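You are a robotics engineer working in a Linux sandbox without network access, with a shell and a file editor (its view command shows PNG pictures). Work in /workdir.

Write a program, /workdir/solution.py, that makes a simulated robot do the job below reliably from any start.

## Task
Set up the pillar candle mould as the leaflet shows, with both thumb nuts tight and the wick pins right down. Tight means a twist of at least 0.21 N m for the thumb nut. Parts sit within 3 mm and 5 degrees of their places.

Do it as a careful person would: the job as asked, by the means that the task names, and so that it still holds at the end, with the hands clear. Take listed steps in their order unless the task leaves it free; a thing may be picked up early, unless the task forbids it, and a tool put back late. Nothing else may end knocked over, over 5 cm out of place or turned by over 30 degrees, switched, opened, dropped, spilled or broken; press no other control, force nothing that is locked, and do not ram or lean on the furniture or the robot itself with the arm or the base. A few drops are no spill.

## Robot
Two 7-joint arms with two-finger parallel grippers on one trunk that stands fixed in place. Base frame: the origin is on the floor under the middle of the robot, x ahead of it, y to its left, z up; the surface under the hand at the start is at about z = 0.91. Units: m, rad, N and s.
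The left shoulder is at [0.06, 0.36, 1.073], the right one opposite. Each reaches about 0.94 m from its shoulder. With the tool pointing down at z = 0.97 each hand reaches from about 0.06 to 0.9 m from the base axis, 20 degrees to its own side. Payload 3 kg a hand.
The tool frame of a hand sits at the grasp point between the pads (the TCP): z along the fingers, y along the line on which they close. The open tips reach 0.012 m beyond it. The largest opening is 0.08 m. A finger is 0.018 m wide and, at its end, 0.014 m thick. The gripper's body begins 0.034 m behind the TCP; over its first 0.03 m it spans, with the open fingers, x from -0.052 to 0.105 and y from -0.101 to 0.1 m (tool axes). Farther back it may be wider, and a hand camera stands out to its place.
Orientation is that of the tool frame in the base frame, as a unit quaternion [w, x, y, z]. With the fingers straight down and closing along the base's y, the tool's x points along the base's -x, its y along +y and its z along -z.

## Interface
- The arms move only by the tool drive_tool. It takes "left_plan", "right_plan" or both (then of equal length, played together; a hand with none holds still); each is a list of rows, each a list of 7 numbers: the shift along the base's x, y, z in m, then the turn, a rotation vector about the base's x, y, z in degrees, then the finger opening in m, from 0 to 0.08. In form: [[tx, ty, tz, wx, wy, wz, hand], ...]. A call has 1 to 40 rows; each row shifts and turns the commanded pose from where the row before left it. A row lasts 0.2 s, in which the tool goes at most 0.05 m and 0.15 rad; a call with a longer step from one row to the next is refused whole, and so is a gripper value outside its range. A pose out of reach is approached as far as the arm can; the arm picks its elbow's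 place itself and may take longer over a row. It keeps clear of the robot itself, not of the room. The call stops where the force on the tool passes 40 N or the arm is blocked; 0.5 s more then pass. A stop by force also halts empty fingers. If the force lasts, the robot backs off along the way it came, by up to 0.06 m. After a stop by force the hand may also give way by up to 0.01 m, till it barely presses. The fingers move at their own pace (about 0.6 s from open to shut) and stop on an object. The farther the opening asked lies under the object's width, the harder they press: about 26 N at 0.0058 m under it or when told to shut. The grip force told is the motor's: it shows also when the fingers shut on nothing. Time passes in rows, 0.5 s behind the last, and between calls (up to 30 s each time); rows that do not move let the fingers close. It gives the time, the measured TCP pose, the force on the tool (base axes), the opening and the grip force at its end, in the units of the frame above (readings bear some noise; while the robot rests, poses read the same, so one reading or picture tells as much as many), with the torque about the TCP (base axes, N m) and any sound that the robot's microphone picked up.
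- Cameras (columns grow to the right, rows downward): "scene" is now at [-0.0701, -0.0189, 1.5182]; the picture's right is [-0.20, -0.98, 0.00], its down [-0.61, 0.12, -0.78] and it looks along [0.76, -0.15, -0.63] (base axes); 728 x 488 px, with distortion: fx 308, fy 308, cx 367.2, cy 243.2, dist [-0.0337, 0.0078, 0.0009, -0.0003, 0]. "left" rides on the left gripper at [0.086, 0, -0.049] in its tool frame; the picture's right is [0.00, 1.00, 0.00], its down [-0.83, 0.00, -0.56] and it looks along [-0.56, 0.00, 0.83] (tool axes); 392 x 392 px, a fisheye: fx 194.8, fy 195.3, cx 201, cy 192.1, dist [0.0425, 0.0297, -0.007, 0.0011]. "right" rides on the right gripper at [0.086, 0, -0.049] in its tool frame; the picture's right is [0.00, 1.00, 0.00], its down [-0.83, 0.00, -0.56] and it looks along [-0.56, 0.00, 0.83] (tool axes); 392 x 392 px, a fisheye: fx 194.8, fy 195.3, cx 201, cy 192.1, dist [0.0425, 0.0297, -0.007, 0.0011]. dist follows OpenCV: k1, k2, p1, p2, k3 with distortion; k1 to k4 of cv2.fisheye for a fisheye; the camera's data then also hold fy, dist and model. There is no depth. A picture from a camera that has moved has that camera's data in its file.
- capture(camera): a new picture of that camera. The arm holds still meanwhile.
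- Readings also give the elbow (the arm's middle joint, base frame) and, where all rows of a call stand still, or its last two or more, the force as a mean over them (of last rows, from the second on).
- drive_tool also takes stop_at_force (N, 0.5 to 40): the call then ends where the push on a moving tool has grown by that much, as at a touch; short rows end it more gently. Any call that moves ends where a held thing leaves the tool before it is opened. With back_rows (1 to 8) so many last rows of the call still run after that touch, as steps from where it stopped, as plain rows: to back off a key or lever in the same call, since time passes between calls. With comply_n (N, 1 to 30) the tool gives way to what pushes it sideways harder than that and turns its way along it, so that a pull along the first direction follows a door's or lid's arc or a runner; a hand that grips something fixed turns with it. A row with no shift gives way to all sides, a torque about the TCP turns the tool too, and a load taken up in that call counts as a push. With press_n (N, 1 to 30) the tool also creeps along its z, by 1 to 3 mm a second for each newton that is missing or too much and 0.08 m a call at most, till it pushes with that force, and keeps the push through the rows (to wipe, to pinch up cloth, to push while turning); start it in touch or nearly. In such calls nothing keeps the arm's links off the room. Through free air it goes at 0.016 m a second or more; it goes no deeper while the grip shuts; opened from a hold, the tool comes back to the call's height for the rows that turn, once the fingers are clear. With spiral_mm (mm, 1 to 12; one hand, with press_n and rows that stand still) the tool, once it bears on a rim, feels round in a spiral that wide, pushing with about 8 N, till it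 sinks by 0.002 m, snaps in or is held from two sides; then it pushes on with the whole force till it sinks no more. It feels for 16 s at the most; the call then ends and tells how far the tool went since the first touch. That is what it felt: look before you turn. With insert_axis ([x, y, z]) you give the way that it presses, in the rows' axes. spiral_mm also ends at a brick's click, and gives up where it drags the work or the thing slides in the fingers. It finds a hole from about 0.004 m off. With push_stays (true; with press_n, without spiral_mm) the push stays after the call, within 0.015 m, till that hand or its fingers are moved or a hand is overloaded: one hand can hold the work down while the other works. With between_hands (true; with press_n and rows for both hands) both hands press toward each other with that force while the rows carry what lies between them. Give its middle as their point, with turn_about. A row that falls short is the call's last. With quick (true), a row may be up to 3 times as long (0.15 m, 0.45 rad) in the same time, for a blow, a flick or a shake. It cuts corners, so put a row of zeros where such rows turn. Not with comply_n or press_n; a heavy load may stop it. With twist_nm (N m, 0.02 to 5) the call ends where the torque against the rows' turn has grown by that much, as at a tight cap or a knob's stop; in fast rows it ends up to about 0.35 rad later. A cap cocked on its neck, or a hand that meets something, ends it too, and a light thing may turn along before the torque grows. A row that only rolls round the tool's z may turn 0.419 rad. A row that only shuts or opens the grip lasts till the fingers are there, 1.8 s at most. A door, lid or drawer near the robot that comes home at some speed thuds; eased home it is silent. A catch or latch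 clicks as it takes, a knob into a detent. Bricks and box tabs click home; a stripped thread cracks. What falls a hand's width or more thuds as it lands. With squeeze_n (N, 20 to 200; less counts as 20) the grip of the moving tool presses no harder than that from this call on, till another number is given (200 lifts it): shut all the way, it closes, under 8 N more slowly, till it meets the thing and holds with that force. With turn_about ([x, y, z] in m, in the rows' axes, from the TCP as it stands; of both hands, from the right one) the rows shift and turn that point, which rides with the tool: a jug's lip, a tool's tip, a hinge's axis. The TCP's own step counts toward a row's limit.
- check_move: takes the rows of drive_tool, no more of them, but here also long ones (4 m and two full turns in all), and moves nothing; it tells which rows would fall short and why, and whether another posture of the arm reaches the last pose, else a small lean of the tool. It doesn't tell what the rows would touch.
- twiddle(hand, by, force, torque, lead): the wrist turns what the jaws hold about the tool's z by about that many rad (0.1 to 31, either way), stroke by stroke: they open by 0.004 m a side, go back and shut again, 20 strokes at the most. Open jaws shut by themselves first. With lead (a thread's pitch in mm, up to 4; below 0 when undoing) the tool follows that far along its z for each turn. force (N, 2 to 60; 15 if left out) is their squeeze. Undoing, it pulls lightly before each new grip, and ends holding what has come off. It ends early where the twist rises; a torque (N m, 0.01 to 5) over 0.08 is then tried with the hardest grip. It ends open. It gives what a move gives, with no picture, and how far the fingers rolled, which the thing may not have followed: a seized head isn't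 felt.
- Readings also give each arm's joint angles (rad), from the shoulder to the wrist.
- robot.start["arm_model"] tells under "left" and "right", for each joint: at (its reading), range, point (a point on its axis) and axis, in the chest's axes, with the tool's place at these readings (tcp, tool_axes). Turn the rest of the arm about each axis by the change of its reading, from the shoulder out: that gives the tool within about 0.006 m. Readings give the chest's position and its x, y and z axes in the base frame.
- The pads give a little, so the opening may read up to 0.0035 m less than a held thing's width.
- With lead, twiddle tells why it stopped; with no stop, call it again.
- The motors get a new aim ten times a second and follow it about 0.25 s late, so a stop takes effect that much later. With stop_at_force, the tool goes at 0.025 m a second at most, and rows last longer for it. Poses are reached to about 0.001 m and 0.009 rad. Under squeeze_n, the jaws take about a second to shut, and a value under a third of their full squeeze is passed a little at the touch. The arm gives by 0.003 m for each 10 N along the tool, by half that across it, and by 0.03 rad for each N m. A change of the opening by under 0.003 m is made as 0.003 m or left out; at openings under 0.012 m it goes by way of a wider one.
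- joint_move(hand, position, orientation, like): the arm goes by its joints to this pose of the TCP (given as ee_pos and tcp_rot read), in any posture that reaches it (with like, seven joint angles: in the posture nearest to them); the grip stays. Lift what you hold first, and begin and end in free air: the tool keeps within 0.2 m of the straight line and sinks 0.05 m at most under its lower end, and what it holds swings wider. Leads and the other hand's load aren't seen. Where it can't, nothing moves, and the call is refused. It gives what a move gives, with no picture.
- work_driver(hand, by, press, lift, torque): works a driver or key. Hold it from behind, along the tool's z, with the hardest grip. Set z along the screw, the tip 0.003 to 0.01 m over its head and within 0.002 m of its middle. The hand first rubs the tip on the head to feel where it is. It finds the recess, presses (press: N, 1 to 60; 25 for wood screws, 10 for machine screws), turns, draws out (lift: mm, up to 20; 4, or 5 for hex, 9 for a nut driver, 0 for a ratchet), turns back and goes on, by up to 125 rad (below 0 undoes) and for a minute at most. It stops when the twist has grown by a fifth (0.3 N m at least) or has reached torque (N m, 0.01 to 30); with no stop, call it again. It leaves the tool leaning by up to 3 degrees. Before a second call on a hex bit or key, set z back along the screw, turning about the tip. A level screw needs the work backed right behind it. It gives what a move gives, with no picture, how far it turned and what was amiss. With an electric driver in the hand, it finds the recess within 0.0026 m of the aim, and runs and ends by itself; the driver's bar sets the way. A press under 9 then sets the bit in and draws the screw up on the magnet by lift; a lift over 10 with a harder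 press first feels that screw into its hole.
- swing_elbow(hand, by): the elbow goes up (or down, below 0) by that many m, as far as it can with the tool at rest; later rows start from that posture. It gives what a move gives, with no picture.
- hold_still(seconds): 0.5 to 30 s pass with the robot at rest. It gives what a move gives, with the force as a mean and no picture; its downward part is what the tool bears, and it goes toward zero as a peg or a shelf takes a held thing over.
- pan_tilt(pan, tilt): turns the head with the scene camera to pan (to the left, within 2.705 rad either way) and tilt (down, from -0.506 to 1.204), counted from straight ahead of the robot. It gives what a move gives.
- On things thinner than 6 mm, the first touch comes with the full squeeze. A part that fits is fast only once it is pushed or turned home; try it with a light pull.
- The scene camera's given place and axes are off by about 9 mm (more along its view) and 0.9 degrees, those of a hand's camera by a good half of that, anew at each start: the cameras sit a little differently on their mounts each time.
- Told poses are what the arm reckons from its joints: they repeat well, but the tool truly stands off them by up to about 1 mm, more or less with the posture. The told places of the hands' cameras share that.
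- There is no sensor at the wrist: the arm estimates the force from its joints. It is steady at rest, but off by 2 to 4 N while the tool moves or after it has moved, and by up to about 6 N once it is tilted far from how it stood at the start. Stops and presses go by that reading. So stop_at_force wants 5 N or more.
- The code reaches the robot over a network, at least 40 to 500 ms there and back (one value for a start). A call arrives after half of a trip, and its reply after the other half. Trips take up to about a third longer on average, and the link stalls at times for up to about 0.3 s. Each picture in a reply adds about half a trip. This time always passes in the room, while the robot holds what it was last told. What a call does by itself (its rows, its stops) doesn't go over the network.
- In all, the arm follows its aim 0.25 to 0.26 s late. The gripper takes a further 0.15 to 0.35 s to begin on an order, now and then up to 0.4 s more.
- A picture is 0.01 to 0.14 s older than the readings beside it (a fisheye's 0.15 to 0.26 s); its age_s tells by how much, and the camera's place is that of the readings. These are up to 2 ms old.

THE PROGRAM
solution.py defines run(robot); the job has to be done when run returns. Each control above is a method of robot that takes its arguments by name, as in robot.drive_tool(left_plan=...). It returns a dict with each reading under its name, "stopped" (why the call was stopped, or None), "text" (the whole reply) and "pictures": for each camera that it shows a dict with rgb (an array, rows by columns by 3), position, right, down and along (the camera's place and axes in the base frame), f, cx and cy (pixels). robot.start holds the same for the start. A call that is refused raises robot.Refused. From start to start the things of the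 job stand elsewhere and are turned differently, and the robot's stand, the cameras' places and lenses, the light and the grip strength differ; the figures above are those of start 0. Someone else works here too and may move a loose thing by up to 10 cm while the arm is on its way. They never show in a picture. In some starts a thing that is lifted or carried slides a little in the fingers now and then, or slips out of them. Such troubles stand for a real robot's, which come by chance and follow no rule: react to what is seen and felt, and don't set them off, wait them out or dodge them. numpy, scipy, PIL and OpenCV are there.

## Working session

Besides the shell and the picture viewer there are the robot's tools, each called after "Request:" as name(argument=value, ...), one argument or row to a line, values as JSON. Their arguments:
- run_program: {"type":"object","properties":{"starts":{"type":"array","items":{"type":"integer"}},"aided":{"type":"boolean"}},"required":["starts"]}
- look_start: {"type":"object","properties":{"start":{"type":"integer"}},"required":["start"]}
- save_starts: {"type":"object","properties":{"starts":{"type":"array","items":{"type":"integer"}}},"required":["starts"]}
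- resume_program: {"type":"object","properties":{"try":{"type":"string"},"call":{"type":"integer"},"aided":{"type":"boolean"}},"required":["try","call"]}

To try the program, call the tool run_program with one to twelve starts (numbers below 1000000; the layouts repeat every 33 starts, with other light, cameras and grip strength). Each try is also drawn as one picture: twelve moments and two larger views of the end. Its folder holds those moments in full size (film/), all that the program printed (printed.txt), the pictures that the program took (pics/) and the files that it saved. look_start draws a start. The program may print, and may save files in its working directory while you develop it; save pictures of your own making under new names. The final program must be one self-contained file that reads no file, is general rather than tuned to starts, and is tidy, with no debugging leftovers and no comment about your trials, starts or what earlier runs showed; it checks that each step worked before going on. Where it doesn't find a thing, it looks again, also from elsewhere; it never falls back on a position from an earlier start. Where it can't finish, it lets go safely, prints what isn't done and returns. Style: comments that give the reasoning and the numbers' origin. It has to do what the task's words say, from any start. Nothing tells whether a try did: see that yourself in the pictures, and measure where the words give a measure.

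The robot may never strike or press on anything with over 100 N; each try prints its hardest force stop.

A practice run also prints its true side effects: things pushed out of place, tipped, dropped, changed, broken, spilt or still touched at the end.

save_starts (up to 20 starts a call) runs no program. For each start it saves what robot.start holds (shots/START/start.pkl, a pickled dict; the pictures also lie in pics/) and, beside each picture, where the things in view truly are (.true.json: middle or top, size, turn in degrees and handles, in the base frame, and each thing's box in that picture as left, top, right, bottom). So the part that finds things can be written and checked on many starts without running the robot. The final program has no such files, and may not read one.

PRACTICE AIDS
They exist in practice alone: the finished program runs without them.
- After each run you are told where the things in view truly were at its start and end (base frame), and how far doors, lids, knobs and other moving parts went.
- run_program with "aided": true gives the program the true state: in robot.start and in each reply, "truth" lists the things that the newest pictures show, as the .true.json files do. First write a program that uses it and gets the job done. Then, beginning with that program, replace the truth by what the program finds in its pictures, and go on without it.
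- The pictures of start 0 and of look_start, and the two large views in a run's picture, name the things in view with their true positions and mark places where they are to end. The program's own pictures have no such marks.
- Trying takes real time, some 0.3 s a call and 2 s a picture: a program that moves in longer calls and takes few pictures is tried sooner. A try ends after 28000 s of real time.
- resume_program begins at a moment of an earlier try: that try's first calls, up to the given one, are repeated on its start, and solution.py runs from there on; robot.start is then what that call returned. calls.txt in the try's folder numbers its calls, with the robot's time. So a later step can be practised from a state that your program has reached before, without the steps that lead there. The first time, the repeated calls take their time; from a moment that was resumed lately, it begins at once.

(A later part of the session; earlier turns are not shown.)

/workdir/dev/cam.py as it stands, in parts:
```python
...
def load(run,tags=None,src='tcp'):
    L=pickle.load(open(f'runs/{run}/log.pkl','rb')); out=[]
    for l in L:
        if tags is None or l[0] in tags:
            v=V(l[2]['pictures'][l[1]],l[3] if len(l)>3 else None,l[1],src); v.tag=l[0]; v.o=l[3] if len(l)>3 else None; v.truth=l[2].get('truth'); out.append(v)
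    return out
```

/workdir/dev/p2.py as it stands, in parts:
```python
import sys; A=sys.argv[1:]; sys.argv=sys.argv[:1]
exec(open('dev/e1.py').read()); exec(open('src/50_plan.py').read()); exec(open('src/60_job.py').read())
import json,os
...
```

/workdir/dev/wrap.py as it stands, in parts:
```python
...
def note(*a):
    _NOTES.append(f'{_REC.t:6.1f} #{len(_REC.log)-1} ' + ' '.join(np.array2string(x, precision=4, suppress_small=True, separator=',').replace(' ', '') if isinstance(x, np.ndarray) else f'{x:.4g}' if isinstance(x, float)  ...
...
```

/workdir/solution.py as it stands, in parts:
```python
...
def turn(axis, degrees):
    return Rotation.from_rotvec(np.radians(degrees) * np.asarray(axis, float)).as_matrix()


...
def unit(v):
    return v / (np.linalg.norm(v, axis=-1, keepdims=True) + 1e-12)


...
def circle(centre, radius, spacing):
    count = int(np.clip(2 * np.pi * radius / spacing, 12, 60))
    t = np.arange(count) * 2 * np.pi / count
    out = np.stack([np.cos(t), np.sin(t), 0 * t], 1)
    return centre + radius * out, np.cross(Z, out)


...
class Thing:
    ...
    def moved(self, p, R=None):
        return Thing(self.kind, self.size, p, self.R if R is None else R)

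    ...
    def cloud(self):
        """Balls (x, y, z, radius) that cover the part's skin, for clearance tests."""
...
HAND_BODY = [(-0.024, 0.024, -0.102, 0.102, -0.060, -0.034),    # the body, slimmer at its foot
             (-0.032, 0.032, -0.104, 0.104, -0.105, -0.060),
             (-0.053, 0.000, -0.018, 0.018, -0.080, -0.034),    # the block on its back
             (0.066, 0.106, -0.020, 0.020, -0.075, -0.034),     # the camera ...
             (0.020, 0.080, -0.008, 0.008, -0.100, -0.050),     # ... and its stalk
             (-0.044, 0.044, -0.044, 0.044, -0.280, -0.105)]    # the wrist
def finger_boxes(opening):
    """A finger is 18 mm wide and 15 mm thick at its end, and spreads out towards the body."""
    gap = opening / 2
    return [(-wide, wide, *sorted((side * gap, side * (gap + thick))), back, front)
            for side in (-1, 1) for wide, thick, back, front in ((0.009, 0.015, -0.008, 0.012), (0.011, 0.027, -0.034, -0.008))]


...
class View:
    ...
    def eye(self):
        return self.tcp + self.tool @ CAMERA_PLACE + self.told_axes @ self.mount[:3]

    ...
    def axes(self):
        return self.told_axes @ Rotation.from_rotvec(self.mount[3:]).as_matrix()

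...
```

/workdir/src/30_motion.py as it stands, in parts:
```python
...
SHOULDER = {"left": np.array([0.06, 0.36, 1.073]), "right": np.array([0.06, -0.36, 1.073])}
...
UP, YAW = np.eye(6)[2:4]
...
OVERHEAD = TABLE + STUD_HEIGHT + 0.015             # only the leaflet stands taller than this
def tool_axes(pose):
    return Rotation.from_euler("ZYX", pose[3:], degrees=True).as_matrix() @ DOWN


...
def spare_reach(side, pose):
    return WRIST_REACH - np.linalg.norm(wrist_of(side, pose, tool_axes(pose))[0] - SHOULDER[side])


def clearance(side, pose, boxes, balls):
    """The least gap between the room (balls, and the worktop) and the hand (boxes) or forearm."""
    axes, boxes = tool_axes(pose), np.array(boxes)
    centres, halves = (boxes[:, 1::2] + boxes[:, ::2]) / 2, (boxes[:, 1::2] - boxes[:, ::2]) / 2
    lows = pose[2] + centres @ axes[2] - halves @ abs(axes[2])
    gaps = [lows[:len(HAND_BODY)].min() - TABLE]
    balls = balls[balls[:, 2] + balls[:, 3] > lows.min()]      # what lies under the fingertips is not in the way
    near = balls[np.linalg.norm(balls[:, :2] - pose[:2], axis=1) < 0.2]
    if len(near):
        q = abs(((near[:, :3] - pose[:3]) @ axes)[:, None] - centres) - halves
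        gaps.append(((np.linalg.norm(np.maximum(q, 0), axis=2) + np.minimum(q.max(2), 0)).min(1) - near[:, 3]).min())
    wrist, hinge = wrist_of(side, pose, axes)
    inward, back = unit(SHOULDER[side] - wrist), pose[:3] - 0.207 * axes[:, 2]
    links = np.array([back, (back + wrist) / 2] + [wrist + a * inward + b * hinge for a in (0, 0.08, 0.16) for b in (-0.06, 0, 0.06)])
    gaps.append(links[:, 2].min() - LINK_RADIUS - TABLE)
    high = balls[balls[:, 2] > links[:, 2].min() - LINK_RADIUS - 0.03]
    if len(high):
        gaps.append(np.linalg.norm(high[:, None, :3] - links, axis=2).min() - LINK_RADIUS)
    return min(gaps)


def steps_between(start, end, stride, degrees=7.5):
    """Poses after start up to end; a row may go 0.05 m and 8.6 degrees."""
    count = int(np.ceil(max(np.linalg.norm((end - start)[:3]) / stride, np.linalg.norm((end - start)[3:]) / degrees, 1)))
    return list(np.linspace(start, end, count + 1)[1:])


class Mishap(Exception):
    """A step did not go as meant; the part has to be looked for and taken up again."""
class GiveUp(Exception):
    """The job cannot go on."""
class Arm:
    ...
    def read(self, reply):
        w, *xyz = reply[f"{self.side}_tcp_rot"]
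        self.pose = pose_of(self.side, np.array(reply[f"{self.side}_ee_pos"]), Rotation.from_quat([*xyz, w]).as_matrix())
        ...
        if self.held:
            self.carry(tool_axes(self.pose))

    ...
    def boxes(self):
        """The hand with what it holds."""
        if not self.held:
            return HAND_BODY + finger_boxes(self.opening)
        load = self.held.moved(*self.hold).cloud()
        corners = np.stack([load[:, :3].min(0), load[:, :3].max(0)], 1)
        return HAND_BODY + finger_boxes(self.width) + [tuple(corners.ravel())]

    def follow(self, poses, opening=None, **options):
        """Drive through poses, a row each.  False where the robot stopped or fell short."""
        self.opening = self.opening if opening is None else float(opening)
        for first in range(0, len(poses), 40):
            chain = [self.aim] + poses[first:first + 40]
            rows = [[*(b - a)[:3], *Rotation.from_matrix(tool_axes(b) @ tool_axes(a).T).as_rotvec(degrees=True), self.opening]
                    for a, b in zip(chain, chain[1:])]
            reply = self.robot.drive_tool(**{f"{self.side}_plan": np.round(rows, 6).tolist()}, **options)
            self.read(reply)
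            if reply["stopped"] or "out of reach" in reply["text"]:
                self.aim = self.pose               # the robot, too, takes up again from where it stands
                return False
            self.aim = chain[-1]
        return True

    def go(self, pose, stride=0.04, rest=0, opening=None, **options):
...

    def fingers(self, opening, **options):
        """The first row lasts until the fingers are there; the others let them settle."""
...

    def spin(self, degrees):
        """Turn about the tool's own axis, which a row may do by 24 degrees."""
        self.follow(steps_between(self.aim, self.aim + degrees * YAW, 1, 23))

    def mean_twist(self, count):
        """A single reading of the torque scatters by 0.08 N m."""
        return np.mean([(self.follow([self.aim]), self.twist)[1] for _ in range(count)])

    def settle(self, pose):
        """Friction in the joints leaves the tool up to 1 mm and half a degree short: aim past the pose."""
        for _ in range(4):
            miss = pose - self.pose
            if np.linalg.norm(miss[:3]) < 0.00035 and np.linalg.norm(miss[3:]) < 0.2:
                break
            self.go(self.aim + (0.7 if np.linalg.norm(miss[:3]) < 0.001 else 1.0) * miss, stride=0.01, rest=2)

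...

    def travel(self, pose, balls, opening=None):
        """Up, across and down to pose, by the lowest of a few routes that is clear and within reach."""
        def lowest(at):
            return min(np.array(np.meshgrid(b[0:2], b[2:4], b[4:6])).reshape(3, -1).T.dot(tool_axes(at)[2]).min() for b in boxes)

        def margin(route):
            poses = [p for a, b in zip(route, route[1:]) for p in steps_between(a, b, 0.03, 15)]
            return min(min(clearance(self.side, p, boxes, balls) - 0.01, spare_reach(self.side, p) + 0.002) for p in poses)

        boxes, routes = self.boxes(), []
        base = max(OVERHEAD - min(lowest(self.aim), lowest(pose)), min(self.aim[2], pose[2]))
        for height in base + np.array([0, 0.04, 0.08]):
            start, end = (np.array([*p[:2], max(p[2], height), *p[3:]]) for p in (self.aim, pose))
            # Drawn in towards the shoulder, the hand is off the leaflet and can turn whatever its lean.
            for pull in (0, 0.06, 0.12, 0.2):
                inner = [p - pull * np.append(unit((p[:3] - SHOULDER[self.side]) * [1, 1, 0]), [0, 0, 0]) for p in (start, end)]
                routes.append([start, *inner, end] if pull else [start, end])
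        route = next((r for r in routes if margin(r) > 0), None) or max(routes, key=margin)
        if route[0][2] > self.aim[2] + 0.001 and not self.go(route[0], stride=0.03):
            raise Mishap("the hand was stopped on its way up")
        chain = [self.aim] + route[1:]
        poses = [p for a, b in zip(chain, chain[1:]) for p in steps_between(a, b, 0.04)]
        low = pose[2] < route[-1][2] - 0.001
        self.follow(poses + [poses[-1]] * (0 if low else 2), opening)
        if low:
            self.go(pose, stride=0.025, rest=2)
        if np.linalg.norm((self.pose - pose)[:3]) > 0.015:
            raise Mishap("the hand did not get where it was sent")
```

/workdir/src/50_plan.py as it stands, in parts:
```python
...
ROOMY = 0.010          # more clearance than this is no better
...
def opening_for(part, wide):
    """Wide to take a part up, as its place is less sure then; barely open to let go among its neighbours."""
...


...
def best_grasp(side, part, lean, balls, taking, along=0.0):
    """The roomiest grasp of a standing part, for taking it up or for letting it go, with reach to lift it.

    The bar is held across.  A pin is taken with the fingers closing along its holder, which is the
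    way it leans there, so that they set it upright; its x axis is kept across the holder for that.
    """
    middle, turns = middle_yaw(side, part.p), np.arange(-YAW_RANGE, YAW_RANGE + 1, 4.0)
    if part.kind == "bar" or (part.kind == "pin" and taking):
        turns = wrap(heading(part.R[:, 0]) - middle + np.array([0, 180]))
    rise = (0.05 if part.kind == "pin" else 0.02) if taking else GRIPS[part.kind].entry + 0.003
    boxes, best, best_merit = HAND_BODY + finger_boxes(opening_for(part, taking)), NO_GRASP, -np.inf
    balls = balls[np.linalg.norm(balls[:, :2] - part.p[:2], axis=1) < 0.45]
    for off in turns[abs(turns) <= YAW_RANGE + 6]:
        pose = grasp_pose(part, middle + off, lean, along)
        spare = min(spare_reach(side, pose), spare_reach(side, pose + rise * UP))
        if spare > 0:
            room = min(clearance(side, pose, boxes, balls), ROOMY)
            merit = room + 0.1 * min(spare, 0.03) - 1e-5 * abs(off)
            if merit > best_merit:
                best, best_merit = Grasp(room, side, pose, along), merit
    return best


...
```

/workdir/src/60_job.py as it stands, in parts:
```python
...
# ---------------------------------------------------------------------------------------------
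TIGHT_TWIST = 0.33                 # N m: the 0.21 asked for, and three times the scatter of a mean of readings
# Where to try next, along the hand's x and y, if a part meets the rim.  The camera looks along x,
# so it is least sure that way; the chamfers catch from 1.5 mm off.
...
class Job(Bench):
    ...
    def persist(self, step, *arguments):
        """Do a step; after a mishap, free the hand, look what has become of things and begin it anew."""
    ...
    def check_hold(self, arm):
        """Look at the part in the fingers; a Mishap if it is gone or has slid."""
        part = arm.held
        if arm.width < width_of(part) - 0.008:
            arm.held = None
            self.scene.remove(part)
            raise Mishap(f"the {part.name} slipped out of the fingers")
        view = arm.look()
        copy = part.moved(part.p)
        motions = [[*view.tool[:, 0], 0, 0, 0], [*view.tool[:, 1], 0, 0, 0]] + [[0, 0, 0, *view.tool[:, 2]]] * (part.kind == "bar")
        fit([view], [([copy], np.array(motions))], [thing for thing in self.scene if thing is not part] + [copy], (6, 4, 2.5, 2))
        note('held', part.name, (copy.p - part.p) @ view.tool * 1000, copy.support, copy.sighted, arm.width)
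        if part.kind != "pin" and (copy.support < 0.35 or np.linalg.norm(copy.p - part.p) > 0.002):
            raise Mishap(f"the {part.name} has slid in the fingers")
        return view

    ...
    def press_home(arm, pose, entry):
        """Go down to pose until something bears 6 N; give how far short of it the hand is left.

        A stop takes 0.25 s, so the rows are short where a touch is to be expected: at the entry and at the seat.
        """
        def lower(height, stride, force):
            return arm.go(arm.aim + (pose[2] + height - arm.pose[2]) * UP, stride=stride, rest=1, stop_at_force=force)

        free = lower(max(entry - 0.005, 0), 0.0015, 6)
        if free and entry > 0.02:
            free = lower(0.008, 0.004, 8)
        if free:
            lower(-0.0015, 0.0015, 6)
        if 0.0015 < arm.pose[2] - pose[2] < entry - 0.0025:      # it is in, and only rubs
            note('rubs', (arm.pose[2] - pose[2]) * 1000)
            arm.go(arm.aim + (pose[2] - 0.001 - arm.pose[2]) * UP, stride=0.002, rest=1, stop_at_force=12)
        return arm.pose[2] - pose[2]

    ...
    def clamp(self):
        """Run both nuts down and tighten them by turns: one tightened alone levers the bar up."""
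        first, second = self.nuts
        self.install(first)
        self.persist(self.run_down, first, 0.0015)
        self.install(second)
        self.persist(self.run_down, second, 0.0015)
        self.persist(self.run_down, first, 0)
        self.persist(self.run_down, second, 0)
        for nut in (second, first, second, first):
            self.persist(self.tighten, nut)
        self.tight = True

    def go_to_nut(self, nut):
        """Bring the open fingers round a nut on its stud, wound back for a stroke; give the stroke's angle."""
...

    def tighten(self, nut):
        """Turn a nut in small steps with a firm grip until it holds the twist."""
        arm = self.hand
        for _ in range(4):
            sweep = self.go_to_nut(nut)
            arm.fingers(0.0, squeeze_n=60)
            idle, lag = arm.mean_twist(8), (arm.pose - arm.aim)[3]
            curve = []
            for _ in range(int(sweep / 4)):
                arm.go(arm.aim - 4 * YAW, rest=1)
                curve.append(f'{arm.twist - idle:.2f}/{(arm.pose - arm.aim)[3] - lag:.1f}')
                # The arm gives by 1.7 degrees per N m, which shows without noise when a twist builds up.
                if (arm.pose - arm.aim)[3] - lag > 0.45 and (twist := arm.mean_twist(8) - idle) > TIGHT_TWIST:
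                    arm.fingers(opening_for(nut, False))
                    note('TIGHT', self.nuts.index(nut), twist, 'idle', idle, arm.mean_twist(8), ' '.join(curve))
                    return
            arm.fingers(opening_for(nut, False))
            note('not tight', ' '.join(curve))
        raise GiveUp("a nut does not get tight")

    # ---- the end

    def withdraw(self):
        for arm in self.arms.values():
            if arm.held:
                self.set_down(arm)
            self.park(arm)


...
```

View /workdir/view/m.png

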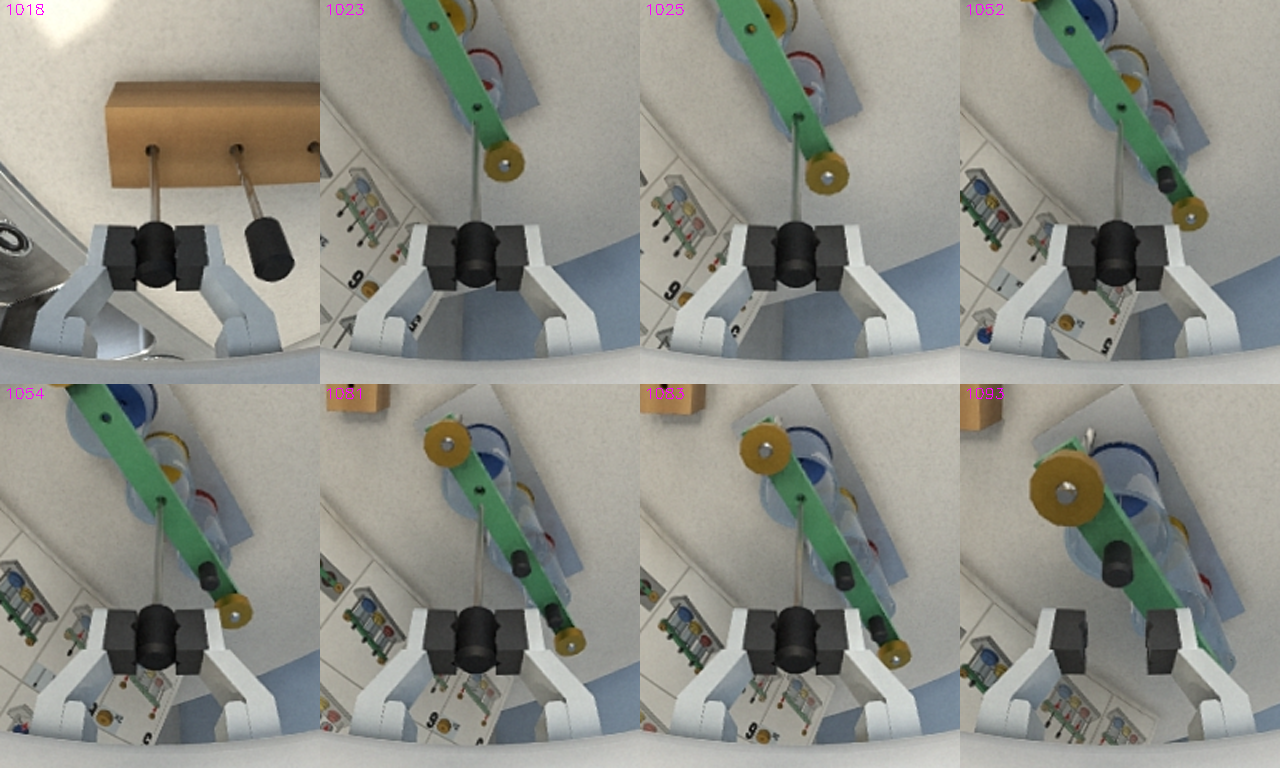

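```bash
cd /workdir && python3 - <<'E'
import re
def sub(f,a,b):
    s=open(f).read(); assert s.count(a)==1,(f,a,s.count(a)); open(f,'w').write(s.replace(a,b))
f='src/30_motion.py'
sub(f,'''def clearance(side, pose, boxes, balls):''','''def drawn_in(side, pose, by):
    return pose + by * np.append(unit((SHOULDER[side] - pose[:3]) * [1, 1, 0]), [0, 0, 0])


def within_reach(side, pose):
    """The pose, drawn in towards the shoulder as far as the arm's length demands."""
    for _ in range(3):
        pose = drawn_in(side, pose, max(-spare_reach(side, pose), 0))
    return pose


def load_box(part, point, axes):
    """The box round a part, in the frame of a tool at this point and with these axes."""
    skin = (part.cloud()[:, :3] - point) @ axes
    return tuple(np.stack([skin.min(0), skin.max(0)], 1).ravel())


def clearance(side, pose, boxes, balls):''')
sub(f,'''        load = self.held.moved(*self.hold).cloud()
        corners = np.stack([load[:, :3].min(0), load[:, :3].max(0)], 1)
        return HAND_BODY + finger_boxes(self.width) + [tuple(corners.ravel())]
''','''        return HAND_BODY + finger_boxes(self.width) + [load_box(self.held.moved(*self.hold), 0, np.eye(3))]
''')
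s=open(f).read()
a=s.index('    def mean_twist'); b=s.index('    def settle')
s=s[:a]+s[b:]
a=s.index('    def travel')
s=s[:a]+'''    def travel(self, pose, balls, opening=None):
        """Up, across and down to pose, by the lowest of a few routes that is clear."""
        def lowest(at):
            return min(np.array(np.meshgrid(b[0:2], b[2:4], b[4:6])).reshape(3, -1).T.dot(tool_axes(at)[2]).min() for b in boxes)

        def leg(corners, stride):
            return [within_reach(self.side, p) for a, b in zip(corners, corners[1:]) if abs(b - a).max() > 1e-4
                    for p in steps_between(a, b, stride)]

        def margin(corners):
            return min(clearance(self.side, p, boxes, balls) for p in leg(corners, 0.035) + corners[-1:])

        boxes, routes = self.boxes(), []
        base = max(OVERHEAD - min(lowest(self.aim), lowest(pose)), min(self.aim[2], pose[2]))
        for height in base + np.array([0, 0.04, 0.08]):
            start, end = (within_reach(self.side, np.array([*p[:2], max(p[2], height), *p[3:]])) for p in (self.aim, pose))
            # Drawn in towards the shoulder, the hand is off the leaflet and can turn whatever its lean.
            routes += [[start, drawn_in(self.side, start, by), drawn_in(self.side, end, by), end] for by in (0, 0.06, 0.12, 0.2)]
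        route = next((r for r in routes if margin(r) > 0.01), None) or max(routes, key=margin)
        up, down = (leg(ends, 0.025) for ends in ([self.aim, np.array([*self.aim[:2], *route[0][2:]])],
                                                  [np.array([*pose[:2], *route[-1][2:]]), pose]))
        # The arm follows a row late, so a row's rest keeps it from cutting the corners.
        if up and not self.follow(up + up[-1:]):
            raise Mishap("the hand was stopped on its way up")
        self.follow(leg(route, 0.04) + route[-1:] * 2 + down + [pose] * 2, opening)
        if np.linalg.norm((self.pose - pose)[:3]) > 0.015:
            raise Mishap("the hand did not get where it was sent")
'''
open(f,'w').write(s)

f='src/50_plan.py'
sub(f,'''            room = min(clearance(side, pose, boxes, balls), ROOMY)
            merit = room + 0.1 * min(spare, 0.03) - 1e-5 * abs(off)
''','''            room = min(clearance(side, pose, boxes, balls), ROOMY)
            if room > best.room - 0.004 and spare_reach(side, pose + 0.15 * UP) < 0:      # it will rise on a slant
                laden = boxes + [load_box(part, pose[:3], tool_axes(pose))]
                room = min(room, *(clearance(side, within_reach(side, pose + h * UP), laden, balls) + 0.004 for h in (0.06, 0.1, 0.14)))
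            merit = room + 0.1 * min(spare, 0.03) - 1e-5 * abs(off)
''')

f='src/60_job.py'
sub(f,'''TIGHT_TWIST = 0.33                 # N m: the 0.21 asked for, and three times the scatter of a mean of readings
''','''TIGHT_TWIST = 0.38                 # N m: the 0.21 asked for, and nearly three times the scatter of its measure
GIVE = np.degrees(0.03)            # by so much the arm yields for each N m, as described
''')
sub(f,'''np.linalg.norm(copy.p - part.p) > 0.002):
            raise Mishap(f"the {part.name} has slid''','''np.linalg.norm(copy.p - part.p) > 0.003):
            raise Mishap(f"the {part.name} has slid''')
sub(f,'''        if 0.0015 < arm.pose[2] - pose[2] < entry - 0.0025:      # it is in, and only rubs
            note('rubs', (arm.pose[2] - pose[2]) * 1000)
            arm.go(arm.aim + (pose[2] - 0.001 - arm.pose[2]) * UP, stride=0.002, rest=1, stop_at_force=12)
''','''        for radius in (0.0008, 0.0012, 0.0016):
            short = arm.pose[2] - pose[2]
            if not 0.001 < short < entry - 0.0025:
                break
            # It is in but has caught: bear on it (3 mm make 10 N) and go round a small circle.
            note('rubs', short * 1000)
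            middle = arm.aim - min(short + 0.001, 0.003) * UP
            ring = [middle + np.append(radius * turn(Z, angle) @ X, [0, 0, 0]) for angle in range(0, 361, 45)]
            arm.follow([middle] + ring + [middle], stop_at_force=20)
            lower(-0.0015, 0.0015, 6)
''')
sub(f,'''        for nut in (second, first, second, first):
            self.persist(self.tighten, nut)
        self.tight = True
''','''        held = 0                   # the stack may still settle, so go on until neither nut turns any more
        for nut in (second, first) * 4:
            held = 0 if self.persist(self.tighten, nut) else held + 1
            if held == 2:
                break
        self.tight = True
''')
s=open(f).read()
a=s.index('    def tighten'); b=s.index('    # ---- the end')
s=s[:a]+'''    def tighten(self, nut):
        """Turn a nut in small steps with a firm grip until it holds the twist; tell whether it had to turn.

        The nut has twelve flats.  Once it stands still the pads ride over its corners, every 30 degrees,
        which limits the twist to about 0.5 N m: it is tight when two corners running have shown the twist.
        """
        arm, total = self.hand, 0
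        for squeeze in (32, 32, 45):
            sweep = self.go_to_nut(nut)
            arm.go(arm.aim - 8 * YAW, rest=1)
            slack, peaks, curve = (arm.pose - arm.aim)[3], [], []
            arm.fingers(0.0, squeeze_n=squeeze)
            for turned in range(4, int(sweep) - 4, 4):
                arm.go(arm.aim - 4 * YAW, rest=1)
                # The told torque scatters by 0.09 N m; how far the arm yields is a second measure.
                twist = (arm.twist + ((arm.pose - arm.aim)[3] - slack) / GIVE) / 2
                curve.append(f'{arm.twist * 100:.0f}/{((arm.pose - arm.aim)[3] - slack) / GIVE * 100:.0f}/{arm.width * 1e4 - 280:.0f}')
                peaks += [turned] * int(twist > TIGHT_TWIST)
                if turned in peaks and any(26 < turned - earlier < 66 for earlier in peaks):
                    arm.fingers(opening_for(nut, False))
                    note('TIGHT', self.nuts.index(nut), twist, 'slack', slack, turned, ' '.join(curve))
                    return total + turned > 70
            arm.fingers(opening_for(nut, False))
            note('not tight', ' '.join(curve))
            total += sweep
        raise GiveUp("a nut does not get tight")

'''+s[b:]
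open(f,'w').write(s)
E
(python3 dev/p2.py $(seq 0 16) > /tmp/a.txt 2>&1 & python3 dev/p2.py $(seq 17 32) > /tmp/b.txt 2>&1; wait); cat /tmp/a.txt /tmp/b.txt | cut -c1-260; cat src/*.py dev/wrap.py > solution.py
```

```text
0  cone20:6 [medium tube l10 10 a0.0 [0.84 0.12]->[0.58 0.13]]  3s
1  cone20:10 [medium tube l10 10 a0.0 [0.81 0.12]->[0.64 0.06]] nut0:3  4s
2  [medium cone l10 10 a0.0 [0.83 0.12]->[0.56 0.1 ]]  4s
3  cone20:9 [bar r10 9 a0 [ 0.54 -0.2 ]->[ 0.51 -0.21]] [narrow tube l35 8 a0.0 [ 0.88 -0.01]->[0.62 0.08]]  3s
4  [narrow tube l20 10 a0.0 [0.85 0.1 ]->[0.62 0.03]] nut0:3  3s
5  cone-10:7 [medium cone l10 10 a0.0 [0.84 0.08]->[0.53 0.14]] cone20:10 tube20:10  4s
6  cone20:10 cone20:8 nut0:3  3s
7   GIVEUP there is no room to set the medium tube down 2s
8  [bar r10 10 a0 [ 0.53 -0.16]->[0.66 0.05]] [medium tube l45 10 a0.0 [0.95 0.12]->[ 0.56 -0.26]]  3s
9    2s
10    2s
11  [narrow tube r10 10 a0.0 [ 0.78 -0.1 ]->[ 0.53 -0.03]]  5s
12    3s
13  [medium cone l10 10 a0.0 [0.74 0.14]->[0.61 0.06]] [bar r10 10 a0 [ 0.54 -0.15]->[ 0.51 -0.13]]  4s
14  [wide tube l30 10 a0.0 [0.9 0.1]->[0.66 0.03]]  3s
15  [bar r10 10 a0 [ 0.55 -0.2 ]->[ 0.54 -0.19]] [medium tube l20 10 a0.0 [0.89 0.12]->[0.59 0.11]]  3s
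16  [narrow cone l20 10 a0.0 [0.89 0.11]->[0.51 0.11]] [bar r10 10 a0 [ 0.54 -0.11]->[ 0.51 -0.11]]  3s
17  cone30:5 [bar r10 10 a0 [ 0.55 -0.14]->[ 0.51 -0.14]]  3s
18  cone-10:8 [bar r10 7 a0 [ 0.63 -0.14]->[ 0.59 -0.05]] [narrow tube l20 10 a0.0 [0.85 0.06]->[0.53 0.13]] tube20:10  4s
19  [medium cone l10 7 a0.0 [0.79 0.05]->[0.61 0.05]] [bar r10 8 a0 [ 0.56 -0.18]->[ 0.51 -0.14]] [wide tube l10 10 a0.0 [0.82 0.15]->[0.64 0.06]]  5s
20  [medium tube l10 10 a0.0 [0.53 0.06]->[0.51 0.05]] [wide tube l10 10 a0.0 [0.67 0.05]->[0.59 0.02]] [medium cone l45 9 a0.0 [0.86 0.04]->[0.58 0.13]] cone-10:10  7s
21  cone20:8 [bar r10 10 a0 [ 0.58 -0.21]->[ 0.56 -0.21]] tube20:10 tube30:10 nut0:3  4s
22  [bar r10 10 a0 [ 0.53 -0.21]->[ 0.51 -0.21]] [narrow tube l10 10 a0.0 [0.84 0.11]->[0.64 0.05]]  3s
23  [medium tube l10 10 a0.0 [0.79 0.09]->[0.56 0.11]] [medium cone l30 10 a0.0 [0.87 0.09]->[0.53 0.02]]  5s
24  [medium tube l10 10 a0.0 [0.82 0.1 ]->[0.67 0.02]]  4s
25  cone-10:10 [medium tube l10 10 a0.0 [0.83 0.15]->[0.67 0.02]]  4s
26  cone30:7 GIVEUP neither hand can get at the narrow tube 2s
27  [bar r10 9 a0 [ 0.56 -0.2 ]->[ 0.54 -0.21]] tube30:10 tube30:10 bar10:4  2s
28  [narrow cone l10 10 a0.0 [0.84 0.16]->[0.62 0.14]] [narrow tube l20 10 a0.0 [0.86 0.08]->[0.58 0.02]] bar10:5  4s
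29  tube30:10  2s
30  [bar r10 10 a0 [ 0.54 -0.2 ]->[ 0.53 -0.19]]  2s
31  [medium cone l30 10 a0.0 [0.89 0.1 ]->[0.51 0.06]]  3s
32  [medium tube l10 10 a0.0 [0.77 0.08]->[0.58 0.11]] [wide tube r10 10 a0.0 [ 0.77 -0.02]->[0.7 0. ]] [medium cone l-20 10 a0.0 [0.86 0.08]->[0.53 0.03]]  7s
```

```bash
cd /workdir && python3 - <<'E'
def sub(f,a,b):
    s=open(f).read(); assert s.count(a)==1,(f,a,s.count(a)); open(f,'w').write(s.replace(a,b))
f='src/30_motion.py'
sub(f,'''    def follow(self, poses, opening=None, **options):
        """Drive through poses, a row each.  False where the robot stopped or fell short."""
        self.opening = self.opening if opening is None else float(opening)
''','''    def follow(self, poses, opening=None, degrees=8.4, **options):
        """Drive through poses, a row each where that is allowed.  False where the robot stopped or fell short."""
        self.opening = self.opening if opening is None else float(opening)
        poses = [p for a, b in zip([self.aim] + poses, poses) for p in steps_between(a, b, 0.049, degrees)]
''')
sub(f,'''        self.follow(steps_between(self.aim, self.aim + degrees * YAW, 1, 23))''','''        self.follow([self.aim + degrees * YAW], degrees=23)''')
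E
cat src/*.py dev/wrap.py > solution.py; python3 -c "import ast;ast.parse(open('solution.py').read())"
```

```text
(no output)
```

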